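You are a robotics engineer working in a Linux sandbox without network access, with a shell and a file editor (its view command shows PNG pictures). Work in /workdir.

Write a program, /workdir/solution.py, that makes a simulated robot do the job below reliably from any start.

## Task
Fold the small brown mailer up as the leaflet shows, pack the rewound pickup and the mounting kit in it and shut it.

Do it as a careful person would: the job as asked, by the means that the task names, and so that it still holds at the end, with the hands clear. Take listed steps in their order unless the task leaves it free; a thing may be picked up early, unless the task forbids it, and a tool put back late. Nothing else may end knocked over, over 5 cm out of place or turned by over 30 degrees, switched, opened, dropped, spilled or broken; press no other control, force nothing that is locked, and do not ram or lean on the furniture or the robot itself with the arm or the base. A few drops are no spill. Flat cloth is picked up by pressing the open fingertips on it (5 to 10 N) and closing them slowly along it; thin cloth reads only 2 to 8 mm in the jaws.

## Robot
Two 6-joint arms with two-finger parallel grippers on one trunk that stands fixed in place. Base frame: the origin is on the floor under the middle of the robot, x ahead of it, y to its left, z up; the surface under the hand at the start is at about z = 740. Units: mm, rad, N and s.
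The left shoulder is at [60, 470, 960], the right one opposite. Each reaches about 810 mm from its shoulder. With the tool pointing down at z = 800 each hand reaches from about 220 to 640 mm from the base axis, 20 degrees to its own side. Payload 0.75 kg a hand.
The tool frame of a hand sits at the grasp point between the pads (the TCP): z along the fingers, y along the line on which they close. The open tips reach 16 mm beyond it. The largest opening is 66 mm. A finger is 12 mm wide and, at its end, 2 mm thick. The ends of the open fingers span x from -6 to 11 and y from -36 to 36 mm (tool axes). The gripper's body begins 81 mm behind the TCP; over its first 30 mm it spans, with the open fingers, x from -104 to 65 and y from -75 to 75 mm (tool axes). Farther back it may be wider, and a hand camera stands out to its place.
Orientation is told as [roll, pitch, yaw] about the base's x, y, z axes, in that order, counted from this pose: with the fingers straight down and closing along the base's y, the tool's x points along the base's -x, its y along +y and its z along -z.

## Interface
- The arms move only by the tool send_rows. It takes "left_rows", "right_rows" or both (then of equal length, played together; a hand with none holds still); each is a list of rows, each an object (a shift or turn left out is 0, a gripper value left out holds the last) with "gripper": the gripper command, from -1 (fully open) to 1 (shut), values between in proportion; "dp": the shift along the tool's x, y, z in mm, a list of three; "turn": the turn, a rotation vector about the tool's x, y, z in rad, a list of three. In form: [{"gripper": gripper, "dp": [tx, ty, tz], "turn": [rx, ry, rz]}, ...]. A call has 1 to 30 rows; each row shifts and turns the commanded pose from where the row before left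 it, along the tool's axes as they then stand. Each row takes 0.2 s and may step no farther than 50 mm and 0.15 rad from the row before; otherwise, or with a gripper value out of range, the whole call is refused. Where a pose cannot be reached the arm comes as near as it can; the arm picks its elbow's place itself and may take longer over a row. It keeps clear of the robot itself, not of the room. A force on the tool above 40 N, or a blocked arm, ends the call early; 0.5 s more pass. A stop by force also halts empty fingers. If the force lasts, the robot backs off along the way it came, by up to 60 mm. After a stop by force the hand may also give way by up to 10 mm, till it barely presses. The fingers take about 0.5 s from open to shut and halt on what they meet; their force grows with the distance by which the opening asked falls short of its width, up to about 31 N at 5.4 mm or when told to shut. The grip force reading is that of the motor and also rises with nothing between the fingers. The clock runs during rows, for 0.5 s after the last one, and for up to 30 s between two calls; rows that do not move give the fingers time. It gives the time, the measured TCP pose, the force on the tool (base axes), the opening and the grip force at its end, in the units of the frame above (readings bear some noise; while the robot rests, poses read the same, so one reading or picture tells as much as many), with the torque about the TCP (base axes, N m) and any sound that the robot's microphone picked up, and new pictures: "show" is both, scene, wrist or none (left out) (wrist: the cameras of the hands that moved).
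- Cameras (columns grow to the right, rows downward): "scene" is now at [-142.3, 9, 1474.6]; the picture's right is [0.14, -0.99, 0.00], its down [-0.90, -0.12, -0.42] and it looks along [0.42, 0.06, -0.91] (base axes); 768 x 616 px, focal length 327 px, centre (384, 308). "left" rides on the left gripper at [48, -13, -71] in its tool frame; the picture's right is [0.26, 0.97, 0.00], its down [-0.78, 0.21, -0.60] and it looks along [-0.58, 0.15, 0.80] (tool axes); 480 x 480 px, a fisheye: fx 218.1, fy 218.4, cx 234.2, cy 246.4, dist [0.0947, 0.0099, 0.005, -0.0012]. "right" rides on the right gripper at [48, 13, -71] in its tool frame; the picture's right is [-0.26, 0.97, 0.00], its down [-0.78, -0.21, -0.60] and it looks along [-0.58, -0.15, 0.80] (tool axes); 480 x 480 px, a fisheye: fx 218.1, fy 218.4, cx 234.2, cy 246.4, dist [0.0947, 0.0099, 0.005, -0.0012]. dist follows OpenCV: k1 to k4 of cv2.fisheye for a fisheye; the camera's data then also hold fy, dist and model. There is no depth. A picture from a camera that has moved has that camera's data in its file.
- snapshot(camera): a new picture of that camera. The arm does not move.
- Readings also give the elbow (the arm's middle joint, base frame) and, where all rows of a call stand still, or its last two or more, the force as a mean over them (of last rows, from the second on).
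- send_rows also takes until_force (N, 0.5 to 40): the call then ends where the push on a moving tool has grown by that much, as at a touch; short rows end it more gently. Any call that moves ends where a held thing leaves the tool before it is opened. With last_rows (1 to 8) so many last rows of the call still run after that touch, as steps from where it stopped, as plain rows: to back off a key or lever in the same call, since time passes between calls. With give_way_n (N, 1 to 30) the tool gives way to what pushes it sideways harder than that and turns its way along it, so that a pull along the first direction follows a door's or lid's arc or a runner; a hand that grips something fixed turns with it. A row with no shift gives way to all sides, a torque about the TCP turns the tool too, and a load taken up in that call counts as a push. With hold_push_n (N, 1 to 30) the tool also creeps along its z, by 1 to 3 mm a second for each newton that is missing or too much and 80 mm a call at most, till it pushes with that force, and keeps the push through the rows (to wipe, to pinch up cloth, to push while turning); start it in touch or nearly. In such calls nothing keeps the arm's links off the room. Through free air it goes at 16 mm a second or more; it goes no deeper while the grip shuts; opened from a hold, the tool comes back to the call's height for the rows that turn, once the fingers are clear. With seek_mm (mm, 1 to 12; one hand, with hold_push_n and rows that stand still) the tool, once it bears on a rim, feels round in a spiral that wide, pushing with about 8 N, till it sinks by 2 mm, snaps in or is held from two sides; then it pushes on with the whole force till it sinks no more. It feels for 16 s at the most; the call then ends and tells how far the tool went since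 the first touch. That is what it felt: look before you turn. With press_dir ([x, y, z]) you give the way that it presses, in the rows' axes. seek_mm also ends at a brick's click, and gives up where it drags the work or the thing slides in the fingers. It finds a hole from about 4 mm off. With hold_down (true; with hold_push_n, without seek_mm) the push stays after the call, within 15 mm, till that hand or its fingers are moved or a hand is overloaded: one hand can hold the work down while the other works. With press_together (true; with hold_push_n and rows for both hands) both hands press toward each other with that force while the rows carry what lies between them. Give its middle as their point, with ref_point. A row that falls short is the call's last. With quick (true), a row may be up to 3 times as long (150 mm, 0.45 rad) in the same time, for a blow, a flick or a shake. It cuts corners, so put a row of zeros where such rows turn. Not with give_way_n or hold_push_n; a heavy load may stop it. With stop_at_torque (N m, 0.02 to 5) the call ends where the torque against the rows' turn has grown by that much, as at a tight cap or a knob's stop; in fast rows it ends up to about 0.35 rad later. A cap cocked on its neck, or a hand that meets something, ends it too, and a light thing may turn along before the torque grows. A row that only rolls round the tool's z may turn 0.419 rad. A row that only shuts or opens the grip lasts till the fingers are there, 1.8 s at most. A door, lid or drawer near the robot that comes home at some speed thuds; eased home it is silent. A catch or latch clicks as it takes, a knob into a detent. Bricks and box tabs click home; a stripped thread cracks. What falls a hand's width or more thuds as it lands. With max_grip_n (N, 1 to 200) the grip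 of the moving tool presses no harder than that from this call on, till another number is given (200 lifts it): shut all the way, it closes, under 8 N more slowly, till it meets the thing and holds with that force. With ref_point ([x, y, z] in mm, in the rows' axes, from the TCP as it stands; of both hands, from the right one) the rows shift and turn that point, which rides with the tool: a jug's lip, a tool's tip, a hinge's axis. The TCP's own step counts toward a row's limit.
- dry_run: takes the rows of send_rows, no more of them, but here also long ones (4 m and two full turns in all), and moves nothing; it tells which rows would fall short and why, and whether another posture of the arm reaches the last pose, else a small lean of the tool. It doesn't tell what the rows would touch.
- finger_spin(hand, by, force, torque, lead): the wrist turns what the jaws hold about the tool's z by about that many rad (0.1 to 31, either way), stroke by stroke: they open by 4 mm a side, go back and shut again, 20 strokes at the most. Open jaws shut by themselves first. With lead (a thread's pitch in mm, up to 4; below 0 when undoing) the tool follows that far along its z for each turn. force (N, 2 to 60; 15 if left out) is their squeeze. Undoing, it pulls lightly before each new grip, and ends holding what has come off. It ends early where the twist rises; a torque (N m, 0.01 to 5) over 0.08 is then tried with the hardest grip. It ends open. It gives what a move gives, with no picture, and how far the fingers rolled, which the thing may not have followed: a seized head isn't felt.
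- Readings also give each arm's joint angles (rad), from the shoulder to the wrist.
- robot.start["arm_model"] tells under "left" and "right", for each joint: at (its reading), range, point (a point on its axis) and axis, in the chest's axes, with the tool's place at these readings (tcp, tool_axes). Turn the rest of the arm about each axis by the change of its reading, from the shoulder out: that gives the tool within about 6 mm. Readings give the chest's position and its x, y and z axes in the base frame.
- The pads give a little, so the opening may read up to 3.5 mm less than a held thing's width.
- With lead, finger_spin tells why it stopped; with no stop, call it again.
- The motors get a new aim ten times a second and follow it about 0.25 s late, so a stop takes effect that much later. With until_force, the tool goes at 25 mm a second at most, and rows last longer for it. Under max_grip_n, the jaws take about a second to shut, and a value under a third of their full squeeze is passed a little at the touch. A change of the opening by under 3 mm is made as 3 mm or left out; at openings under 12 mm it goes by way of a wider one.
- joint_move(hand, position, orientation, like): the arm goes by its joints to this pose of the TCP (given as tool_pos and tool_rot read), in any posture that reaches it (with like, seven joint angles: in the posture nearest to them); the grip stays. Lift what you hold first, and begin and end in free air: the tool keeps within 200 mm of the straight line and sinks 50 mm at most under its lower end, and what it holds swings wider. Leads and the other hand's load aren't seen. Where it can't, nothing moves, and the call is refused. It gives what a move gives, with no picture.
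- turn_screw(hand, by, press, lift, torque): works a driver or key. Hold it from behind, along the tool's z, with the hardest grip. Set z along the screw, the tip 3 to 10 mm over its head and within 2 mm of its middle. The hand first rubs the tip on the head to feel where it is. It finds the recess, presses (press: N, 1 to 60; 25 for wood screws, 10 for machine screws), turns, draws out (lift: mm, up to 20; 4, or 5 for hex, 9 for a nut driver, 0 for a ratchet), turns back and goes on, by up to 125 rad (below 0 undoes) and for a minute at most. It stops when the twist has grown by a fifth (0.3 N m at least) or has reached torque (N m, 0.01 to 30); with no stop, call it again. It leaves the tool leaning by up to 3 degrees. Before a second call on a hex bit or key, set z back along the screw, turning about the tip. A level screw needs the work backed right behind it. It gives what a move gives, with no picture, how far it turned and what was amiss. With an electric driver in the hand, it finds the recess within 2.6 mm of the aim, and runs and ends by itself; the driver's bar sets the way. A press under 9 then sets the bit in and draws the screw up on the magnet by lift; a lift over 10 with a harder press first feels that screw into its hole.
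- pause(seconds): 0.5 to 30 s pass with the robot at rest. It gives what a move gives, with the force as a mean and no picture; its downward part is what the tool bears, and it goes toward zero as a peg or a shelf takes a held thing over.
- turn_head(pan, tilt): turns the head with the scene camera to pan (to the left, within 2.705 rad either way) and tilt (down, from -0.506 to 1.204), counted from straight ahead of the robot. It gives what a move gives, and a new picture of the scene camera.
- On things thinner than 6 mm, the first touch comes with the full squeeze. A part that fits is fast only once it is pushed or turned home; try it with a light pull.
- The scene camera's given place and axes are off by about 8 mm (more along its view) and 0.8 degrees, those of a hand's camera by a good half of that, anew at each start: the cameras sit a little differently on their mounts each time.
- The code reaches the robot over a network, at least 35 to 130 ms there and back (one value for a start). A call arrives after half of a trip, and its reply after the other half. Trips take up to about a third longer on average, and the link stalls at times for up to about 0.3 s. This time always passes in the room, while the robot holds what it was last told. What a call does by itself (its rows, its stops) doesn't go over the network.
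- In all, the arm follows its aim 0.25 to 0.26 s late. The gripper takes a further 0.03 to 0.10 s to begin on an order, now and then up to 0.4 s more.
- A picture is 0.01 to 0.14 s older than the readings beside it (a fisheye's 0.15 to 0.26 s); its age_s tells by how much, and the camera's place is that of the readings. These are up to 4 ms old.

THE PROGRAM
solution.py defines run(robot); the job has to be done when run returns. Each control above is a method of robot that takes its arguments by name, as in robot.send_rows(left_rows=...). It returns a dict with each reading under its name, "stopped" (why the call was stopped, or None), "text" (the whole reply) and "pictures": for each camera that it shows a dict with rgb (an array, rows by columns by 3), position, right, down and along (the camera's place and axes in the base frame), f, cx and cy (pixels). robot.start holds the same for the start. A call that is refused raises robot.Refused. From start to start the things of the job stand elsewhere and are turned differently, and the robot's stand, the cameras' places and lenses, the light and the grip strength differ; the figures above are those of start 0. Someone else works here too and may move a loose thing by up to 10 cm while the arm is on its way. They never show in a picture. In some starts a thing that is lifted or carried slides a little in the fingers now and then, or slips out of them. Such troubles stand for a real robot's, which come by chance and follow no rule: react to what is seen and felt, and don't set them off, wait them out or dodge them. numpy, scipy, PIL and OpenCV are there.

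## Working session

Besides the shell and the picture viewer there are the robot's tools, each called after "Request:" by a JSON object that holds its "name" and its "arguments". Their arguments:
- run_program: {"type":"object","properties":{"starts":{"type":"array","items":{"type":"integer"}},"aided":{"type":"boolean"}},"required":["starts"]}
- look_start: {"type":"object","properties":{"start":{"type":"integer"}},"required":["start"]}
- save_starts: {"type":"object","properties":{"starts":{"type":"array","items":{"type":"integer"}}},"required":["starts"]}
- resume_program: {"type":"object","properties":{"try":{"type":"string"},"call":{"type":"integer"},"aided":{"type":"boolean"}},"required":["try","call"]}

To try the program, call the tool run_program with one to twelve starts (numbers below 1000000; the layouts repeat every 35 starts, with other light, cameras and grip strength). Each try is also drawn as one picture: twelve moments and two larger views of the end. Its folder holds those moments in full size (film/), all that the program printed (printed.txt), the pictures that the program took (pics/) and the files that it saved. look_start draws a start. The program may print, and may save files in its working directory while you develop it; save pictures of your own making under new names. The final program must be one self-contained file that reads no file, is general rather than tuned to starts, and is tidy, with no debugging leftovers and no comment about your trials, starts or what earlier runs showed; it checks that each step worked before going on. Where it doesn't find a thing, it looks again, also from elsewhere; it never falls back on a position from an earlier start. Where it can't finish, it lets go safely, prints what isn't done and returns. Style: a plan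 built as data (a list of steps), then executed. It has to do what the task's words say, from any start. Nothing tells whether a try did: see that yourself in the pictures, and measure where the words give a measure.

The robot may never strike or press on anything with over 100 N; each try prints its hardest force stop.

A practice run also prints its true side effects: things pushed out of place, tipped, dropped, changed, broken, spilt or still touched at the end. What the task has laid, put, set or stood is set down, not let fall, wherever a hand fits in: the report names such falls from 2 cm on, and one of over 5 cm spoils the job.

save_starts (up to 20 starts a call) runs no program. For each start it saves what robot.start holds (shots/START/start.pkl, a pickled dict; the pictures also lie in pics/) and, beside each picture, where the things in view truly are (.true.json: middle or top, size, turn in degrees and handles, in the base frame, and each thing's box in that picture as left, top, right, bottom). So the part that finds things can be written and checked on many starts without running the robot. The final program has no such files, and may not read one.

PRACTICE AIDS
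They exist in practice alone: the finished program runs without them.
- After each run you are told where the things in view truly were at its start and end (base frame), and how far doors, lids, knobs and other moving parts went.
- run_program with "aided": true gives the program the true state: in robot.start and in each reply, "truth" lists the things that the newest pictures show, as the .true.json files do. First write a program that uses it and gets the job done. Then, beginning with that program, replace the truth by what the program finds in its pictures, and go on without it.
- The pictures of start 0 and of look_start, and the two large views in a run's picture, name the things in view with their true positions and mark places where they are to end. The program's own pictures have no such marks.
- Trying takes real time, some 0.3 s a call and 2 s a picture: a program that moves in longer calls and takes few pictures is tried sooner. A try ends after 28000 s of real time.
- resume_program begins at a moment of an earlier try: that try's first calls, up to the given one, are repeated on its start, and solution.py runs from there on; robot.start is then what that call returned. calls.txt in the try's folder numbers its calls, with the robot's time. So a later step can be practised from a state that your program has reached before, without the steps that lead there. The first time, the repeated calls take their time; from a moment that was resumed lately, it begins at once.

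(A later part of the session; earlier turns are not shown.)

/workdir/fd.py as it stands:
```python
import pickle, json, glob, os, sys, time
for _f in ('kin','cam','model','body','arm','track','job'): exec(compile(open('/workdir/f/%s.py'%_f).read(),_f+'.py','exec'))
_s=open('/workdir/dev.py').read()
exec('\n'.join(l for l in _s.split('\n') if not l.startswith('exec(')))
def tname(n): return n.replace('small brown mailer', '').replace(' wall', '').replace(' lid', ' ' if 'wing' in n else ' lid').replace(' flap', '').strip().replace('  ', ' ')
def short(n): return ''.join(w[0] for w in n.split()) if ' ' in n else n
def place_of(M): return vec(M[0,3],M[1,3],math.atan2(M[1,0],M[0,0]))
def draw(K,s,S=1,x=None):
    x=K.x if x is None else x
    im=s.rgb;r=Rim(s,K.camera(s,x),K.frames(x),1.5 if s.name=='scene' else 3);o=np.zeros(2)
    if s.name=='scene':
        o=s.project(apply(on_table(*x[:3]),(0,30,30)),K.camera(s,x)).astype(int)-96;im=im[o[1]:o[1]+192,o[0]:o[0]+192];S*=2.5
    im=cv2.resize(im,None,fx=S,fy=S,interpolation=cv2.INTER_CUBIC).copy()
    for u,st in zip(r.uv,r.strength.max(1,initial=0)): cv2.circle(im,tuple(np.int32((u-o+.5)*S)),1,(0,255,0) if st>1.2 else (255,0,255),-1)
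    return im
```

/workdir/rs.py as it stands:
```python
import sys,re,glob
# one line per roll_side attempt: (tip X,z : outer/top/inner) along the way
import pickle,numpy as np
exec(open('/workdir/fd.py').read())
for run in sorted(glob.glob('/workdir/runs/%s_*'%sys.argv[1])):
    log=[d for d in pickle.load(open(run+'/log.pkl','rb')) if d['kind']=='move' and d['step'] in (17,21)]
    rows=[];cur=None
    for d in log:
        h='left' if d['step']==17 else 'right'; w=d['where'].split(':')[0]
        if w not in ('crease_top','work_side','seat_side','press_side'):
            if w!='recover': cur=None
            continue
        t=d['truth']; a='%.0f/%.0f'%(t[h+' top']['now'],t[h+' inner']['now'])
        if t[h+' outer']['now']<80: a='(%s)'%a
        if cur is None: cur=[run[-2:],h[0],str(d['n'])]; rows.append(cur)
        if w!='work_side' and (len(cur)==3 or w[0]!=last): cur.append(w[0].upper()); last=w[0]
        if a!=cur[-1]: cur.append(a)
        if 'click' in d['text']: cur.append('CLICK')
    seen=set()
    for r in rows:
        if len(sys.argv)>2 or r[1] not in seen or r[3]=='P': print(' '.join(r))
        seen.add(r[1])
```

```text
truly, parts that move: small brown mailer right inner wall turns from 90 (shut) to 0 (open) degrees: -0 at the start, -0 to 110.3 on the way, 98.1 at the end; small brown mailer right wall top turns from 90 (shut) to 0 (open) degrees: -0 at the start, -0.3 to 98.2 on the way, 81.1 at the end; small brown mailer right outer wall turns from 90 (shut) to 0 (open) degrees: -0 at the start, -7.5 to 90.5 on the way, 89.6 at the end; small brown mailer right back ear turns from 90 (shut) to 0 (open) degrees: 0 at the start, -26.8 to 147.3 on the way, 89.4 at the end; small brown mailer right front ear turns from 90 (shut) to 0 (open)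 degrees: -0 at the start, -29.6 to 140.5 on the way, 89.4 at the end; small brown mailer right lid wing turns from 90 (shut) to 0 (open) degrees: 0 at the start, 0 to 152.7 on the way, 73.7 at the end; small brown mailer left outer wall turns from 90 (shut) to 0 (open) degrees: -0 at the start, -0 to 90.6 on the way, 89.5 at the end; small brown mailer left back ear turns from 90 (shut) to 0 (open) degrees: 0 at the start, -38.2 to 144.8 on the way, 89.4 at the end

start 52: the program ran to its end; ended at 1522 s after 830 calls; force stops 0; side effects: none; picture: runs/066_start52/film.png
truly, at the start (base frame, mm): small brown mailer middle [395.0, 322.0, 741.0], turned -99.0 degrees; rewound pickup middle [420.0, -123.0, 756.0], turned -11.0 degrees; small brown mailer inside top [399.0, 322.0, 743.0], turned -99.0 degrees; mounting kit middle [436.0, -43.0, 756.0], turned -11.0 degrees; small brown mailer left outer wall middle [412.0, 434.0, 741.0], turned to -0.0 degrees (shut 90.0, open 0.0); small brown mailer left wall top middle [417.0, 466.0, 741.0], turned to -0.0 degrees (shut 90.0, open 0.0); small brown mailer left inner wall middle [422.0, 498.0, 741.0], turned to -0.0 degrees (shut 90.0, open 0.0); small brown mailer left front ear middle [332.0, 435.0, 741.0], turned to -0.0 degrees (shut 90.0, open 0.0); small brown mailer left back ear middle [489.0, 411.0, 741.0], turned to 0.0 degrees (shut 90.0, open 0.0); order board middle [429.0, -80.0, 744.0], turned -11.0 degrees; small brown mailer front wall middle [316.0, 334.0, 741.0], turned to 0.0 degrees (shut 90.0, open 0.0); small brown mailer back wall middle [476.0, 310.0, 741.0], turned to -0.0 degrees (shut 90.0, open 0.0); small brown mailer left lid wing middle [568.0,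 390.0, 741.0], turned to 0.0 degrees (shut 90.0, open 0.0); small brown mailer right inner wall middle [369.0, 146.0, 741.0], turned to -0.0 degrees (shut 90.0, open 0.0); small brown mailer right wall top middle [374.0, 178.0, 741.0], turned to -0.0 degrees (shut 90.0, open 0.0); small brown mailer lid middle [554.0, 298.0, 741.0], turned to -0.0 degrees (shut 90.0, open 0.0)
truly, at the end (base frame, mm): small brown mailer inside top [372.0, 137.0, 743.0], turned -92.0 degrees; small brown mailer left wall top middle [370.0, 217.0, 801.0], turned to 87.8 degrees (shut 90.0, open 0.0); small brown mailer left outer wall middle [370.0, 221.0, 771.0], turned to 89.5 degrees (shut 90.0, open 0.0); small brown mailer left inner wall middle [370.0, 214.0, 772.0], turned to 91.5 degrees (shut 90.0, open 0.0); small brown mailer left lid wing middle [371.0, 209.0, 777.0], turned to 91.3 degrees (shut 90.0, open 0.0); small brown mailer lid middle [369.0, 137.0, 798.0], turned to 91.5 degrees (shut 90.0, open 0.0); small brown mailer front wall middle [316.0, 139.0, 771.0], turned to 89.3 degrees (shut 90.0, open 0.0); small brown mailer back wall middle [419.0, 136.0, 771.0], turned to 91.1 degrees (shut 90.0, open 0.0); small brown mailer right wall top middle [366.0, 57.0, 801.0], turned to 82.7 degrees (shut 90.0, open 0.0); small brown mailer right lid wing middle [367.0, 66.0, 777.0], turned to 91.9 degrees (shut 90.0, open 0.0)
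truly, parts that move: small brown mailer left outer wall turns from 90 (shut) to 0 (open) degrees: -0 at the start, -0 to 91.5 on the way, 89.5 at the end; small brown mailer left wall top turns from 90 (shut) to 0 (open) degrees: -0 at the start, -0 to 97.6 on the way, 87.8 at the end; small brown mailer left inner wall turns from 90 (shut) to 0 (open) degrees: -0 at the start, -0 to 109.9 on the way, 91.5 at the end; small brown mailer left front ear turns from 90 (shut) to 0 (open) degrees: -0 at the start, -39.2 to 143.7 on the way, 89.4 at the end; small brown mailer left back ear turns from 90 (shut) to 0 (open) degrees: 0 at the start, -38.1 to 145.4 on the way, 89.5 at the end; small brown mailer front wall turns from 90 (shut) to 0 (open) degrees: 0 at the start, 0 to 146.6 on the way, 89.3 at the end; small brown mailer back wall turns from 90 (shut) to 0 (open) degrees: -0 at the start, -0 to 146.1 on the way, 91.1 at the end; small brown mailer left lid wing turns from 90 (shut) to 0 (open) degrees: 0 at the start, 0 to 153.8 on the way, 91.3 at the end

start 55: the program ran to its end; ended at 918 s after 536 calls; force stops 1, the hardest at 40 N; side effects: parcel goods was pushed out of place; picture: runs/066_start55/film.png
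truly, at the start (base frame, mm): small brown mailer middle [260.0, 135.0, 741.0], turned -98.0 degrees; rewound pickup middle [314.0, -129.0, 756.0], turned -54.0 degrees; small brown mailer inside top [264.0, 135.0, 743.0], turned -98.0 degrees; mounting kit middle [381.0, -82.0, 756.0], turned -54.0 degrees; order board middle [350.0, -104.0, 744.0], turned -54.0 degrees; small brown mailer right inner wall middle [234.0, -41.0, 741.0], turned to -0.0 degrees (shut 90.0, open 0.0); small brown mailer right back ear middle [324.0, 22.0, 741.0], turned to 0.0 degrees (shut 90.0, open 0.0); small brown mailer left back ear middle [353.0, 225.0, 741.0], turned to 0.0 degrees (shut 90.0, open 0.0); small brown mailer right wall top middle [239.0, -9.0, 741.0], turned to -0.0 degrees (shut 90.0, open 0.0); small brown mailer right lid wing middle [405.0, 19.0, 741.0], turned to 0.0 degrees (shut 90.0, open 0.0); small brown mailer left outer wall middle [276.0, 247.0, 741.0], turned to -0.0 degrees (shut 90.0, open 0.0); small brown mailer left wall top middle [281.0, 279.0, 741.0], turned to -0.0 degrees (shut 90.0, open 0.0); small brown mailer left lid wing middle [432.0, 204.0, 741.0], turned to 0.0 degrees (shut 90.0, open 0.0); small brown mailer right outer wall middle [243.0, 23.0, 741.0], turned to -0.0 degrees (shut 90.0, open 0.0); small brown mailer left inner wall middle [286.0, 311.0, 741.0], turned to -0.0 degrees (shut 90.0, open 0.0); small brown mailer back wall middle [340.0, 123.0, 741.0], turned to -0.0 degrees (shut 90.0, open 0.0)
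truly, at the end (base frame, mm): small brown mailer middle [393.0, 21.0, 741.0], turned -93.0 degrees; rewound pickup middle [362.0, -375.0, 756.0], turned -55.0 degrees; small brown mailer inside top [397.0, 20.0, 743.0], turned -93.0 degrees; mounting kit middle [429.0, -328.0, 756.0], turned -55.0 degrees; small brown mailer right wall top middle [385.0, -125.0, 742.0], turned to 0.4 degrees (shut 90.0, open 0.0); small brown mailer left wall top middle [400.0, 138.0, 792.0], turned to 50.6 degrees (shut 90.0, open 0.0); small brown mailer right outer wall middle [386.0, -92.0, 742.0], turned to 0.7 degrees (shut 90.0, open 0.0); small brown mailer right front ear middle [327.0, -78.0, 769.0], turned to -13.9 degrees (shut 90.0, open 0.0); small brown mailer right back ear middle [446.0, -85.0, 769.0], turned to -12.7 degrees (shut 90.0, open 0.0); small brown mailer left lid wing middle [461.0, 110.0, 850.0], turned to 1.4 degrees (shut 90.0, open 0.0); small brown mailer right inner wall middle [383.0, -157.0, 743.0], turned to 0.0 degrees (shut 90.0, open 0.0); small brown mailer right lid wing middle [451.0, -77.0, 850.0], turned to -1.0 degrees (shut 90.0, open 0.0); small brown mailer left inner wall middle [398.0, 110.0, 801.0], turned to 64.3 degrees (shut 90.0, open 0.0); small brown mailer left outer wall middle [399.0, 122.0, 765.0], turned to 52.8 degrees (shut 90.0, open 0.0); small brown mailer left back ear middle [430.0, 100.0, 772.0], turned to 86.9 degrees (shut 90.0, open 0.0); small brown mailer left front ear middle [366.0, 104.0, 772.0], turned to 84.4 degrees (shut 90.0, open 0.0)
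truly, parts that move: small brown mailer right inner wall turns from 90 (shut) to 0 (open) degrees: -0 at the start, -0 to -0 on the way, 0 at the end; small brown mailer right back ear turns from 90 (shut) to 0 (open) degrees: 0 at the start, -27.5 to 1 on the way, -12.7 at the end; small brown mailer left back ear turns from 90 (shut) to 0 (open) degrees: 0 at the start, -37.8 to 146.5 on the way, 86.9 at the end; small brown mailer right wall top turns from 90 (shut) to 0 (open) degrees: -0 at the start, -0 to 4.3 on the way, 0.4 at the end; small brown mailer right lid wing turns from 90 (shut) to 0 (open) degrees: 0 at the start, -1 to 0.1 on the way, -1 at the end; small brown mailer left outer wall turns from 90 (shut) to 0 (open) degrees: -0 at the start, -0 to 92.1 on the way, 52.8 at the end; small brown mailer left wall top turns from 90 (shut) to 0 (open) degrees: -0 at the start, -0 to 97.6 on the way, 50.6 at the end; small brown mailer left lid wing turns from 90 (shut) to 0 (open) degrees: 0 at the start, 0 to 7.5 on the way, 1.4 at the end

start 56: the program ran to its end; ended at 1413 s after 788 calls; force stops 0; side effects: none; picture: runs/066_start56/film.png
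truly, at the start (base frame, mm): small brown mailer middle [376.0, 239.0, 741.0], turned -105.0 degrees; rewound pickup middle [422.0, -69.0, 756.0], turned -110.0 degrees; small brown mailer inside top [380.0, 238.0, 743.0], turned -105.0 degrees; mounting kit middle [499.0, -97.0, 756.0], turned -110.0 degrees; order board middle [463.0, -84.0, 744.0], turned -110.0 degrees; small brown mailer left front ear middle [326.0, 358.0, 741.0], turned to -0.0 degrees (shut 90.0, open 0.0); small brown mailer front wall middle [298.0, 260.0, 741.0], turned to 0.0 degrees (shut 90.0, open 0.0); small brown mailer right inner wall middle [330.0, 67.0, 741.0], turned to -0.0 degrees (shut 90.0, open 0.0); small brown mailer left outer wall middle [405.0, 348.0, 741.0], turned to -0.0 degrees (shut 90.0, open 0.0); small brown mailer left wall top middle [414.0, 379.0, 741.0], turned to -0.0 degrees (shut 90.0, open 0.0); small brown mailer right wall top middle [338.0, 98.0, 741.0], turned to -0.0 degrees (shut 90.0, open 0.0); small brown mailer left inner wall middle [422.0, 410.0, 741.0], turned to -0.0 degrees (shut 90.0, open 0.0); small brown mailer left back ear middle [479.0, 317.0, 741.0], turned to 0.0 degrees (shut 90.0, open 0.0); small brown mailer back wall middle [454.0, 217.0, 741.0], turned to -0.0 degrees (shut 90.0, open 0.0); small brown mailer right outer wall middle [347.0, 129.0, 741.0], turned to -0.0 degrees (shut 90.0, open 0.0); small brown mailer right back ear middle [426.0, 119.0, 741.0], turned to 0.0 degrees (shut 90.0, open 0.0)
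truly, at the end (base frame, mm): small brown mailer inside top [364.0, 135.0, 743.0], turned -89.0 degrees; small brown mailer left wall top middle [358.0, 215.0, 800.0], turned to 94.7 degrees (shut 90.0, open 0.0); small brown mailer left outer wall middle [358.0, 218.0, 771.0], turned to 89.6 degrees (shut 90.0, open 0.0); small brown mailer left inner wall middle [358.0, 211.0, 771.0], turned to 84.6 degrees (shut 90.0, open 0.0); small brown mailer left lid wing middle [360.0, 207.0, 777.0], turned to 89.0 degrees (shut 90.0, open 0.0); small brown mailer lid middle [360.0, 135.0, 798.0], turned to 91.5 degrees (shut 90.0, open 0.0); small brown mailer front wall middle [308.0, 134.0, 771.0], turned to 89.3 degrees (shut 90.0, open 0.0); small brown mailer back wall middle [410.0, 135.0, 771.0], turned to 91.1 degrees (shut 90.0, open 0.0)
truly, parts that move: small brown mailer left front ear turns from 90 (shut) to 0 (open) degrees: -0 at the start, -37 to 144.9 on the way, 89.4 at the end; small brown mailer front wall turns from 90 (shut) to 0 (open) degrees: 0 at the start, 0 to 145.7 on the way, 89.3 at the end; small brown mailer right inner wall turns from 90 (shut) to 0 (open) degrees: -0 at the start, -0 to 107.6 on the way, 93.7 at the end; small brown mailer left outer wall turns from 90 (shut) to 0 (open) degrees: -0 at the start, -0 to 91.3 on the way, 89.6 at the end; small brown mailer left wall top turns from 90 (shut) to 0 (open) degrees: -0 at the start, -0.6 to 97.4 on the way, 94.7 at the end; small brown mailer right wall top turns from 90 (shut) to 0 (open) degrees: -0 at the start, -0.1 to 98.2 on the way, 85.6 at the end; small brown mailer left inner wall turns from 90 (shut) to 0 (open) degrees: -0 at the start, -0 to 110 on the way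, 84.6 at the end; small brown mailer left back ear turns from 90 (shut) to 0 (open) degrees: 0 at the start, -37 to 142.9 on the way, 89.5 at the end

start 58: the program ran to its end; ended at 1101 s after 669 calls; force stops 0; side effects: parcel goods was pushed out of place; picture: runs/066_start58/film.png
truly, at the start (base frame, mm): small brown mailer middle [334.0, 183.0, 741.0], turned -71.0 degrees; rewound pickup middle [379.0, -163.0, 756.0], turned 93.0 degrees; small brown mailer inside top [338.0, 184.0, 743.0], turned -71.0 degrees; mounting kit middle [297.0, -167.0, 756.0], turned 93.0 degrees; small brown mailer left lid wing middle [457.0, 323.0, 741.0], turned to 0.0 degrees (shut 90.0, open 0.0); small brown mailer left back ear middle [377.0, 305.0, 741.0], turned to 0.0 degrees (shut 90.0, open 0.0); small brown mailer lid middle [486.0, 234.0, 741.0], turned to -0.0 degrees (shut 90.0, open 0.0); small brown mailer back wall middle [411.0, 209.0, 741.0], turned to -0.0 degrees (shut 90.0, open 0.0); small brown mailer left outer wall middle [298.0, 290.0, 741.0], turned to -0.0 degrees (shut 90.0, open 0.0); small brown mailer left wall top middle [288.0, 321.0, 741.0], turned to -0.0 degrees (shut 90.0, open 0.0); small brown mailer tuck flap middle [558.0, 258.0, 741.0], turned to -0.0 degrees (shut 90.0, open 0.0); small brown mailer left inner wall middle [277.0, 351.0, 741.0], turned to -0.0 degrees (shut 90.0, open 0.0); order board middle [335.0, -165.0, 744.0], turned 93.0 degrees; small brown mailer right lid wing middle [516.0, 145.0, 741.0], turned to 0.0 degrees (shut 90.0, open 0.0); small brown mailer right inner wall middle [391.0, 14.0, 741.0], turned to -0.0 degrees (shut 90.0, open 0.0); small brown mailer right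 back ear middle [442.0, 111.0, 741.0], turned to 0.0 degrees (shut 90.0, open 0.0)
truly, at the end (base frame, mm): small brown mailer middle [394.0, 27.0, 741.0], turned -90.0 degrees; rewound pickup middle [441.0, -341.0, 756.0], turned 93.0 degrees; small brown mailer inside top [398.0, 27.0, 743.0], turned -90.0 degrees; mounting kit middle [360.0, -345.0, 756.0], turned 93.0 degrees; small brown mailer right wall top middle [393.0, -119.0, 742.0], turned to 0.4 degrees (shut 90.0, open 0.0); small brown mailer right outer wall middle [393.0, -86.0, 742.0], turned to 0.5 degrees (shut 90.0, open 0.0); small brown mailer right inner wall middle [393.0, -151.0, 743.0], turned to 0.1 degrees (shut 90.0, open 0.0); small brown mailer right front ear middle [330.0, -75.0, 767.0], turned to -10.2 degrees (shut 90.0, open 0.0); small brown mailer right back ear middle [459.0, -75.0, 766.0], turned to -8.8 degrees (shut 90.0, open 0.0); small brown mailer right lid wing middle [489.0, -67.0, 842.0], turned to 0.0 degrees (shut 90.0, open 0.0); small brown mailer left wall top middle [394.0, 135.0, 798.0], turned to 40.9 degrees (shut 90.0, open 0.0); small brown mailer left inner wall middle [394.0, 106.0, 806.0], turned to 66.0 degrees (shut 90.0, open 0.0); small brown mailer left outer wall middle [394.0, 123.0, 768.0], turned to 64.5 degrees (shut 90.0, open 0.0); small brown mailer left lid wing middle [489.0, 120.0, 842.0], turned to 1.3 degrees (shut 90.0, open 0.0); small brown mailer front wall middle [334.0, 28.0, 770.0], turned to 73.8 degrees (shut 90.0, open 0.0); small brown mailer left front ear middle [357.0, 108.0, 775.0], turned to 88.0 degrees (shut 90.0, open 0.0)
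truly, parts that move: small brown mailer left lid wing turns from 90 (shut) to 0 (open) degrees: 0 at the start, 0 to 5.6 on the way, 1.3 at the end; small brown mailer left back ear turns from 90 (shut) to 0 (open) degrees: 0 at the start, -38.1 to 150 on the way, 88.5 at the end; small brown mailer lid turns from 90 (shut) to 0 (open) degrees: -0 at the start, -0 to 3.3 on the way, 0.8 at the end; small brown mailer back wall turns from 90 (shut) to 0 (open) degrees: -0 at the start, -0 to 146.2 on the way, 66 at the end; small brown mailer left outer wall turns from 90 (shut) to 0 (open) degrees: -0 at the start, -0.3 to 110.3 on the way, 64.5 at the end; small brown mailer left wall top turns from 90 (shut) to 0 (open) degrees: -0 at the start, -0.1 to 70.9 on the way, 40.9 at the end; small brown mailer tuck flap turns from 90 (shut) to 0 (open) degrees: -0 at the start, -0 to -0 on the way, 0 at the end; small brown mailer left inner wall turns from 90 (shut) to 0 (open) degrees: -0 at the start, -0 to 121.7 on the way, 66 at the end

start 59: the program ran to its end; ended at 1135 s after 641 calls; force stops 0; side effects: parcel goods was pushed out of place; picture: runs/066_start59/film.png
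truly, at the start (base frame, mm): small brown mailer middle [330.0, 216.0, 741.0], turned -84.0 degrees; rewound pickup middle [453.0, -176.0, 756.0], turned 123.0 degrees; small brown mailer inside top [334.0, 216.0, 743.0], turned -84.0 degrees; mounting kit middle [384.0, -221.0, 756.0], turned 123.0 degrees; small brown mailer back wall middle [410.0, 225.0, 741.0], turned to -0.0 degrees (shut 90.0, open 0.0); small brown mailer front wall middle [250.0, 207.0, 741.0], turned to 0.0 degrees (shut 90.0, open 0.0); small brown mailer left outer wall middle [317.0, 328.0, 741.0], turned to -0.0 degrees (shut 90.0, open 0.0); small brown mailer left back ear middle [398.0, 327.0, 741.0], turned to 0.0 degrees (shut 90.0, open 0.0); small brown mailer right outer wall middle [342.0, 104.0, 741.0], turned to -0.0 degrees (shut 90.0, open 0.0); small brown mailer right back ear middle [420.0, 123.0, 741.0], turned to 0.0 degrees (shut 90.0, open 0.0); small brown mailer right inner wall middle [349.0, 39.0, 741.0], turned to -0.0 degrees (shut 90.0, open 0.0); small brown mailer left front ear middle [240.0, 309.0, 741.0], turned to -0.0 degrees (shut 90.0, open 0.0); small brown mailer left wall top middle [314.0, 361.0, 741.0], turned to -0.0 degrees (shut 90.0, open 0.0); small brown mailer lid middle [489.0, 234.0, 741.0], turned to -0.0 degrees (shut 90.0, open 0.0); small brown mailer right front ear middle [262.0, 106.0, 741.0], turned to -0.0 degrees (shut 90.0, open 0.0); order board middle [416.0, -200.0, 744.0], turned 123.0 degrees
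truly, at the end (base frame, mm): small brown mailer middle [397.0, 21.0, 741.0], turned -89.0 degrees; rewound pickup middle [432.0, -332.0, 756.0], turned 122.0 degrees; small brown mailer inside top [401.0, 21.0, 743.0], turned -89.0 degrees; mounting kit middle [363.0, -376.0, 756.0], turned 122.0 degrees; small brown mailer right wall top middle [398.0, -98.0, 791.0], turned to 55.5 degrees (shut 90.0, open 0.0); small brown mailer right lid wing middle [448.0, -72.0, 851.0], turned to 1.3 degrees (shut 90.0, open 0.0); small brown mailer right inner wall middle [398.0, -69.0, 800.0], turned to 61.9 degrees (shut 90.0, open 0.0); small brown mailer left wall top middle [396.0, 101.0, 801.0], turned to 90.0 degrees (shut 90.0, open 0.0); small brown mailer right outer wall middle [398.0, -81.0, 765.0], turned to 51.2 degrees (shut 90.0, open 0.0); small brown mailer left lid wing middle [446.0, 115.0, 851.0], turned to 1.3 degrees (shut 90.0, open 0.0); small brown mailer right front ear middle [369.0, -60.0, 769.0], turned to 86.5 degrees (shut 90.0, open 0.0); small brown mailer left outer wall middle [396.0, 105.0, 771.0], turned to 89.5 degrees (shut 90.0, open 0.0); small brown mailer left inner wall middle [396.0, 98.0, 772.0], turned to 89.3 degrees (shut 90.0, open 0.0); small brown mailer lid middle [447.0, 22.0, 850.0], turned to 0.4 degrees (shut 90.0, open 0.0); small brown mailer tuck flap middle [446.0, 22.0, 926.0], turned to -0.1 degrees (shut 90.0, open 0.0); small brown mailer front wall middle [346.0, 21.0, 771.0], turned to 90.3 degrees (shut 90.0, open 0.0)
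truly, parts that move: small brown mailer back wall turns from 90 (shut) to 0 (open) degrees: -0 at the start, -0 to 146.3 on the way, 90.6 at the end; small brown mailer front wall turns from 90 (shut) to 0 (open) degrees: 0 at the start, 0 to 146.9 on the way, 90.3 at the end; small brown mailer left outer wall turns from 90 (shut) to 0 (open) degrees: -0 at the start, -0 to 92.5 on the way, 89.5 at the end; small brown mailer left back ear turns from 90 (shut) to 0 (open) degrees: 0 at the start, -39.2 to 146.1 on the way, 89.4 at the end; small brown mailer right outer wall turns from 90 (shut) to 0 (open) degrees: -0 at the start, -9.5 to 90.5 on the way, 51.2 at the end; small brown mailer right back ear turns from 90 (shut) to 0 (open) degrees: 0 at the start, -26.9 to 146.6 on the way, 89.5 at the end; small brown mailer right inner wall turns from 90 (shut) to 0 (open) degrees: -0 at the start, -0 to 108.8 on the way, 61.9 at the end; small brown mailer left front ear turns from 90 (shut) to 0 (open) degrees: -0 at the start, -38.3 to 144.3 on the way, 89.4 at the end

start 60: the program ran to its end; ended at 1412 s after 764 calls; force stops 0; side effects: none; picture: runs/066_start60/film.png
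truly, at the start (base frame, mm): small brown mailer middle [305.0, 223.0, 741.0], turned -82.0 degrees; rewound pickup middle [482.0, -109.0, 756.0], turned 73.0 degrees; small brown mailer inside top [309.0, 224.0, 743.0], turned -82.0 degrees; mounting kit middle [403.0, -85.0, 756.0], turned 73.0 degrees; small brown mailer left back ear middle [369.0, 336.0, 741.0], turned to 0.0 degrees (shut 90.0, open 0.0); small brown mailer left outer wall middle [289.0, 335.0, 741.0], turned to -0.0 degrees (shut 90.0, open 0.0); small brown mailer left wall top middle [284.0, 368.0, 741.0], turned to -0.0 degrees (shut 90.0, open 0.0); small brown mailer back wall middle [385.0, 235.0, 741.0], turned to -0.0 degrees (shut 90.0, open 0.0); small brown mailer left inner wall middle [280.0, 399.0, 741.0], turned to -0.0 degrees (shut 90.0, open 0.0); small brown mailer left lid wing middle [451.0, 338.0, 741.0], turned to 0.0 degrees (shut 90.0, open 0.0); small brown mailer left front ear middle [212.0, 313.0, 741.0], turned to -0.0 degrees (shut 90.0, open 0.0); small brown mailer lid middle [464.0, 246.0, 741.0], turned to -0.0 degrees (shut 90.0, open 0.0); small brown mailer front wall middle [225.0, 212.0, 741.0], turned to 0.0 degrees (shut 90.0, open 0.0); small brown mailer right back ear middle [398.0, 133.0, 741.0], turned to 0.0 degrees (shut 90.0, open 0.0); small brown mailer right outer wall middle [321.0, 111.0, 741.0], turned to -0.0 degrees (shut 90.0, open 0.0); small brown mailer tuck flap middle [539.0, 257.0, 741.0], turned to -0.0 degrees (shut 90.0, open 0.0)
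truly, at the end (base frame, mm): small brown mailer inside top [367.0, 120.0, 743.0], turned -91.0 degrees; small brown mailer left wall top middle [365.0, 200.0, 801.0], turned to 90.0 degrees (shut 90.0, open 0.0); small brown mailer left outer wall middle [365.0, 203.0, 771.0], turned to 89.5 degrees (shut 90.0, open 0.0); small brown mailer left inner wall middle [365.0, 196.0, 772.0], turned to 89.3 degrees (shut 90.0, open 0.0); small brown mailer left lid wing middle [366.0, 191.0, 777.0], turned to 92.0 degrees (shut 90.0, open 0.0); small brown mailer lid middle [364.0, 120.0, 798.0], turned to 91.5 degrees (shut 90.0, open 0.0); small brown mailer front wall middle [311.0, 121.0, 771.0], turned to 89.3 degrees (shut 90.0, open 0.0); red band t-shirt middle [677.0, -323.0, 777.0], its own corners (two of the hem, then the upper outer ends) [[736.0, -297.0, 741.0], [686.0, -344.0, 741.0], [572.0, -311.0, 745.0], [651.0, -282.0, 741.0]], the middle of its top edge [665.0, -309.0, 816.0], 16% lying open; order board middle [445.0, -98.0, 744.0], turned 74.0 degrees
truly, parts that move: small brown mailer left back ear turns from 90 (shut) to 0 (open) degrees: 0 at the start, -38.8 to 145.2 on the way, 89.5 at the end; small brown mailer left outer wall turns from 90 (shut) to 0 (open) degrees: -0 at the start, -0 to 90.5 on the way, 89.5 at the end; small brown mailer left wall top turns from 90 (shut) to 0 (open) degrees: -0 at the start, -0.1 to 90.1 on the way, 90 at the end; small brown mailer back wall turns from 90 (shut) to 0 (open) degrees: -0 at the start, -0 to 146.4 on the way, 91.1 at the end; small brown mailer left inner wall turns from 90 (shut) to 0 (open) degrees: -0 at the start, -0 to 111 on the way, 89.3 at the end; small brown mailer left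 lid wing turns from 90 (shut) to 0 (open) degrees: 0 at the start, 0 to 154.7 on the way, 92 at the end; small brown mailer left front ear turns from 90 (shut) to 0 (open) degrees: -0 at the start, -38.7 to 142.7 on the way, 89.4 at the end; small brown mailer lid turns from 90 (shut) to 0 (open) degrees: -0 at the start, -3 to 91.5 on the way, 91.5 at the end
```

```bash
cd /workdir; for s in 41 48 49 79 42 47 52 55 56 58 59 60; do echo "== $s"; grep -E '^(XX|-- END)|^!!.*(force|heard: [^c])' runs/066_start$s/out.txt | cut -c1-130; done; python3 rs.py 066 all
```

```text
== 41
XX 489 the side's tab didn't click into its slot
XX 548 the side's tab didn't click into its slot
-- END 759 t 1352.9 kit -20 7 11 0 kup 30 8 11 0
== 48
XX 270 the ear didn't come up
XX 507 the side's tab didn't click into its slot
-- END 851 t 1478.7 kit -19 7 11 0 kup 26 5 11 0
== 49
XX 372 the side's tab didn't click into its slot
XX 434 the side wall is stuck
XX 496 the side wall is stuck
XX GAVE UP
== 79
-- END 644 t 1121.0 kit -21 6 11 0 kup 28 7 11 0
== 42
XX 480 the side's tab didn't click into its slot
-- END 691 t 1249.2 kit -24 7 11 0 kup 21 8 11 0
== 47
XX 529 the side's tab didn't click into its slot
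XX 640 the fingers came down on the pickup
XX 662 the jaws missed the pickup
!! 680 grasp:18 stopped in row 4 (right hand): the force on the tool passed its limit at 40 N (the readings are from after the sto
XX 680 a move was stopped: stopped in row 4 (right hand): the force on the tool passed its limit at 40 N (the readings are from af
XX GAVE UP
== 52
XX 390 the side's tab didn't click into its slot
XX 606 the side's tab didn't click into its slot
-- END 830 t 1521.4 kit -22 7 11 0 kup 28 7 11 0
== 55
XX 413 the side's tab didn't click into its slot
!! 475 work_side:2 stopped in row 3 (left hand): the force on the tool passed its limit at 40 N (the readings are from after the s
XX 475 a move was stopped: stopped in row 3 (left hand): the force on the tool passed its limit at 40 N (the readings are from aft
XX 526 the side wall is stuck
XX GAVE UP
== 56
XX 500 the side's tab didn't click into its slot
XX 554 the side's tab didn't click into its slot
-- END 788 t 1412.5 kit -22 4 11 0 kup 25 7 11 0
== 58
XX 447 the side flap didn't come up
XX 531 the side's tab didn't click into its slot
XX 603 the side's tab didn't click into its slot
XX 662 the side's tab didn't click into its slot
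XX GAVE UP
== 59
XX 368 the side's tab didn't click into its slot
XX 537 the side's tab didn't click into its slot
XX 596 the side's tab didn't click into its slot
XX 629 the side wall is stuck
XX GAVE UP
== 60
XX 404 the side's tab didn't click into its slot
-- END 764 t 1411.5 kit -21 8 11 0 kup 31 8 11 0
41 l 363 C (1/37) (4/39) 3/39 13/45 23/73 52/54 58/51 93/39 97/38 (57/37) S (57/37) (70/44) (67/44) (62/42) 66/43 70/56 80/63 92/65 72/102 70/110 80/101 CLICK 80/100
41 r 458 C (-0/27) (4/30) 3/30 13/35 39/47 52/50 59/44 96/23 98/23 (58/28) S (58/28) (76/34) (75/34) (68/33) 70/33 81/42 82/56 98/62 88/76 85/82 84/82 79/90 78/91 78/92 (58/53)
41 r 514 C (58/53) 58/53 (58/53) (63/56) (61/58) (55/64) (43/77) (41/78) (54/53) S (54/53) (61/54) (60/54) (58/53) 58/53 68/59 68/74 86/80 77/93 77/94 73/100 72/102 71/109 70/109
41 r 544 P 70/107 71/106 70/106
41 r 577 C 71/104 (56/62) (57/63) (54/66) (50/70) (40/81) (37/83) (49/64) S (49/64) (52/64) (55/64) (55/63) 55/63 61/66 60/82 78/88 70/110 74/106 80/100 CLICK 81/99 81/98
42 l 336 C (1/35) (4/38) 3/37 12/44 24/68 27/73 30/70 87/28 92/26 (54/38) S (54/38) (67/44) (64/44) (59/41) 61/41 74/49 78/62 91/64 70/109 72/108 76/104 77/103 78/101 78/103 79/100
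42 l 370 P 79/100 82/98 CLICK 84/95
42 r 444 C (-1/28) (4/31) 4/31 14/38 42/48 52/50 63/40 98/29 (58/29) S (58/29) (75/34) (72/34) (67/33) 70/33 83/37 78/59 98/58 74/98 73/100 70/110 70/109
42 r 476 P 70/107 71/106 70/106
42 r 509 C 71/104 54/63 (54/63) (56/63) (54/66) (48/72) (40/80) (38/83) (48/64) S (48/64) (53/64) (55/63) (55/62) 55/62 61/68 63/82 79/89 70/110 75/105 80/100 CLICK 80/100 80/99
47 l 387 C (-0/31) (5/38) 4/36 8/39 25/59 36/62 38/64 89/24 90/19 (53/33) S (53/33) (67/39) (66/40) (60/37) 60/37 74/42 72/62 94/60 75/96 74/97 74/98 72/101 71/109 75/104
47 l 419 P 76/103 81/98 CLICK 84/95
47 r 493 C (-0/28) (3/30) 3/30 12/32 43/43 53/49 62/41 98/28 (58/28) S (58/28) (76/35) (76/36) (67/34) 71/34 83/41 87/53 98/56 74/98 73/100 70/110 70/109
47 r 525 P 70/107 70/106
47 r 558 C (54/63) 54/63 (56/63) (54/66) (49/71) (38/82) (37/83) (49/64) S (49/64) (54/64) (56/63) (56/62) 56/62 61/67 64/79 78/88 71/110 73/107 80/100 CLICK 81/99 81/98
48 l 469 C (3/33) (7/38) 7/37 10/40 26/62 36/65 38/63 89/28 92/19 (54/34) S (54/34) (69/41) (66/41) (61/38) 64/38 76/45 79/60 95/60 73/100 71/102 70/109 69/111 70/110 70/109
48 l 503 P 70/108 69/109 70/108
48 l 554 C 70/106 61/64 (55/64) (53/65) (50/69) (42/77) (34/85) (46/64) S (46/64) (53/64) (54/64) (54/63) 54/63 60/68 63/81 71/86 70/109 70/110 79/101 79/100 78/102 79/101 79/100
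48 l 584 P 79/100 82/98 CLICK 84/95
48 r 658 C (-1/24) (3/26) 3/26 25/29 70/30 74/29 96/26 98/26 99/26 (58/26) S (58/26) (79/31) (76/31) (70/31) 74/30 83/38 94/46 98/57 72/103 71/105 80/100 CLICK 80/99
49 l 336 C (0/34) (4/37) 3/36 14/42 29/65 31/69 38/62 90/29 94/25 (55/36) S (55/36) (71/44) (67/43) (60/39) 64/39 75/47 78/61 93/62 75/96 74/97 74/98 73/100 70/110 71/109 70/109
49 l 368 P 70/108 69/109 70/108
49 l 419 C 70/106 68/108 68/107 (54/63) S (54/63) 49/69 36/84
49 l 481 C (51/64) 51/64 56/64 59/63 60/59 62/59 (55/59) S (55/59) (55/61) (54/61) (54/62) 46/71 37/82
52 l 354 C (0/35) (4/38) 3/37 11/38 53/40 61/47 72/36 96/36 98/36 (58/36) S (58/36) (71/41) (68/42) (69/42) 65/60 82/64 97/61 74/97 72/102 71/104 70/106 71/109 69/109
52 l 386 P 70/109 69/109 70/108
52 l 463 C 70/106 66/65 79/64 96/64 98/61 (58/58) S (58/58) (58/60) (56/60) 56/60 60/68 62/80 73/84 71/104 69/109 69/110 69/109 70/110 71/109 76/103
52 l 493 P 78/102 82/98 CLICK 84/95 85/95
52 r 568 C (0/36) (4/40) 3/38 11/45 22/69 38/62 41/60 90/30 94/26 (55/36) S (55/36) (67/43) (68/43) (62/42) 62/41 69/52 74/65 92/64 73/100 73/101 71/103 71/104 70/105 70/110 71/110 70/109
52 r 602 P 70/107
52 r 635 C (52/64) 52/64 54/64 (55/63) (54/65) (51/68) (41/79) (37/82) (46/64) S (46/64) (53/64) (55/64) (54/64) 54/64 58/68 61/81 76/90 70/110 71/109 77/103 80/101 80/100 CLICK 80/100 80/99
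55 l 375 C (0/35) (3/37) 3/37 14/47 22/70 39/62 46/55 92/33 98/31 (57/35) S (57/35) (69/42) (62/40) 64/39 76/48 79/62 92/62 71/104 70/105 69/106 71/103 70/106 70/110 71/109 70/109
55 l 409 P 70/109 69/109 70/108
55 l 460 C 70/107 69/108 68/108 (55/62) S (55/62) (56/62) (55/62) (54/62) 53/62 40/76
55 l 522 C (51/64) 51/64
56 l 363 C (-1/26) (3/28) 3/28 16/32 59/39 67/36 78/28 94/28 97/28 (57/27) S (57/27) (78/34) (74/34) (68/32) 70/32 85/36 90/48 96/57 76/95 72/101 71/103 70/109 70/110 79/102 79/100
56 l 395 P 79/100 82/97 CLICK 84/95 85/94
56 r 469 C (2/28) (6/31) 6/31 15/40 31/54 42/58 51/50 92/21 95/19 (56/30) S (56/30) (74/36) (73/37) (64/34) 63/32 76/37 86/49 98/62 96/65 96/66 95/67 94/68 (61/40)
56 r 525 C (56/39) 56/39 (59/39) (68/43) (70/45) (67/49) (54/64) (55/63) (57/39) S (57/39) (68/44) (68/43) (60/41) 62/40 74/47 76/61 97/64 89/75 88/76 88/77 80/88 79/90 79/91 (58/53)
56 r 579 C (56/52) 56/52 (57/52) (62/56) (59/59) (51/68) (41/78) (40/79) (54/52) S (54/52) (60/54) (59/54) (57/52) 57/52 65/58 72/70 85/80 76/96 75/96 70/107 72/108 75/105 77/103 78/101
56 r 611 P 79/100 81/98 CLICK 84/95 85/94 86/94
58 l 500 C (1/36) (3/38) 3/37 9/37 54/39 66/34 66/33 70/25 71/22 (41/30) S (41/30) (60/52) (59/51) (52/47) 56/49 66/58 66/75 63/92 60/110 58/112 57/112 58/113 57/114 58/122 58/121 55/120 (41/71)
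58 l 574 C (41/71) 41/71 40/71 44/64 44/59 42/58 40/58 (39/59) S (39/59) (43/69) (42/67) (41/69) 41/71 42/84 51/94 48/105 50/116 48/113 49/113 48/112 49/114 50/114 50/113 (41/71)
58 l 633 C (41/71) 41/71 48/63 52/49 52/48 59/39 65/31 (41/52) S (41/52) (45/67) (42/66) (41/66) 42/67 35/86 51/92 49/104 50/116 49/112 49/114 49/113 50/113 (41/66)
59 l 332 C (0/36) (3/36) 3/36 15/38 64/38 71/34 74/28 84/12 91/-2 (53/18) S (53/18) (79/34) (75/34) (69/32) 73/32 84/40 92/50 93/62 73/99 71/104 70/108 70/105 70/108 70/111 70/110 69/109
59 l 364 P 70/109 69/109 70/108
59 l 415 C (51/64) 51/64 56/64 (54/62) (56/59) (61/53) (70/45) (54/59) S (54/59) (55/63) (54/63) 54/63 59/69 64/81 71/86 71/103 70/110 80/100 CLICK 80/100 80/99
59 r 506 C (-0/30) (4/33) 4/33 14/43 35/56 45/55 57/46 94/25 98/22 (58/30) S (58/30) (75/37) (74/37) (67/36) 66/35 80/38 84/53 98/62 93/70 92/70 86/80 84/82 84/83 60/49
59 r 562 C (58/48) 58/48 (59/48) (65/52) (63/54) (56/61) (48/71) (44/75) (56/48) S (56/48) (64/51) (60/50) (58/48) 58/48 69/56 73/69 88/77 81/87 80/88 73/99 73/100 70/108 70/109
59 r 592 P 70/107 71/106 70/107
59 r 625 C 70/105 71/104 70/105
60 l 366 C (0/34) (4/39) 4/38 12/50 20/69 22/78 23/78 38/65 90/22 (52/40) S (52/40) (62/46) (60/46) (54/42) 57/42 69/50 75/63 86/67 73/100 72/100 72/102 71/104 69/111 70/110 69/109
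60 l 400 P (50/64) (53/66) (53/67) (52/68) (52/64)
60 l 451 C (52/64) 52/64 (53/65) (51/67) (48/70) (43/75) (47/64) S (47/64) (52/64) (53/64) (52/64) 52/64 58/70 62/82 70/88 70/105 70/110 78/103 79/101 78/101 77/103 78/103 78/102 78/101
60 l 481 P 78/101 81/98 CLICK 84/95
60 r 555 C (0/35) (4/40) 3/38 12/44 25/66 38/62 41/60 91/29 94/21 (55/36) S (55/36) (69/43) (61/40) 63/40 77/49 74/65 95/67 75/96 75/97 71/104 71/109 74/106 76/103 77/102
60 r 587 P 78/101 82/98 CLICK 84/95 85/94
79 l 348 C (-1/24) (4/28) 4/28 3/26 16/25 67/25 84/25 95/25 98/25 (58/25) S (58/25) (77/30) (75/31) (74/31) (77/31) 72/44 81/62 98/61 74/99 70/104 70/105 70/107 74/106 80/101 CLICK 80/100
79 r 446 C (-0/23) (3/25) 3/25 15/29 48/40 58/42 70/33 98/25 (58/25) S (58/25) (80/31) (75/31) (69/29) 73/29 85/34 93/47 98/57 71/103 72/103 70/111 80/100 CLICK 81/99 81/98
```

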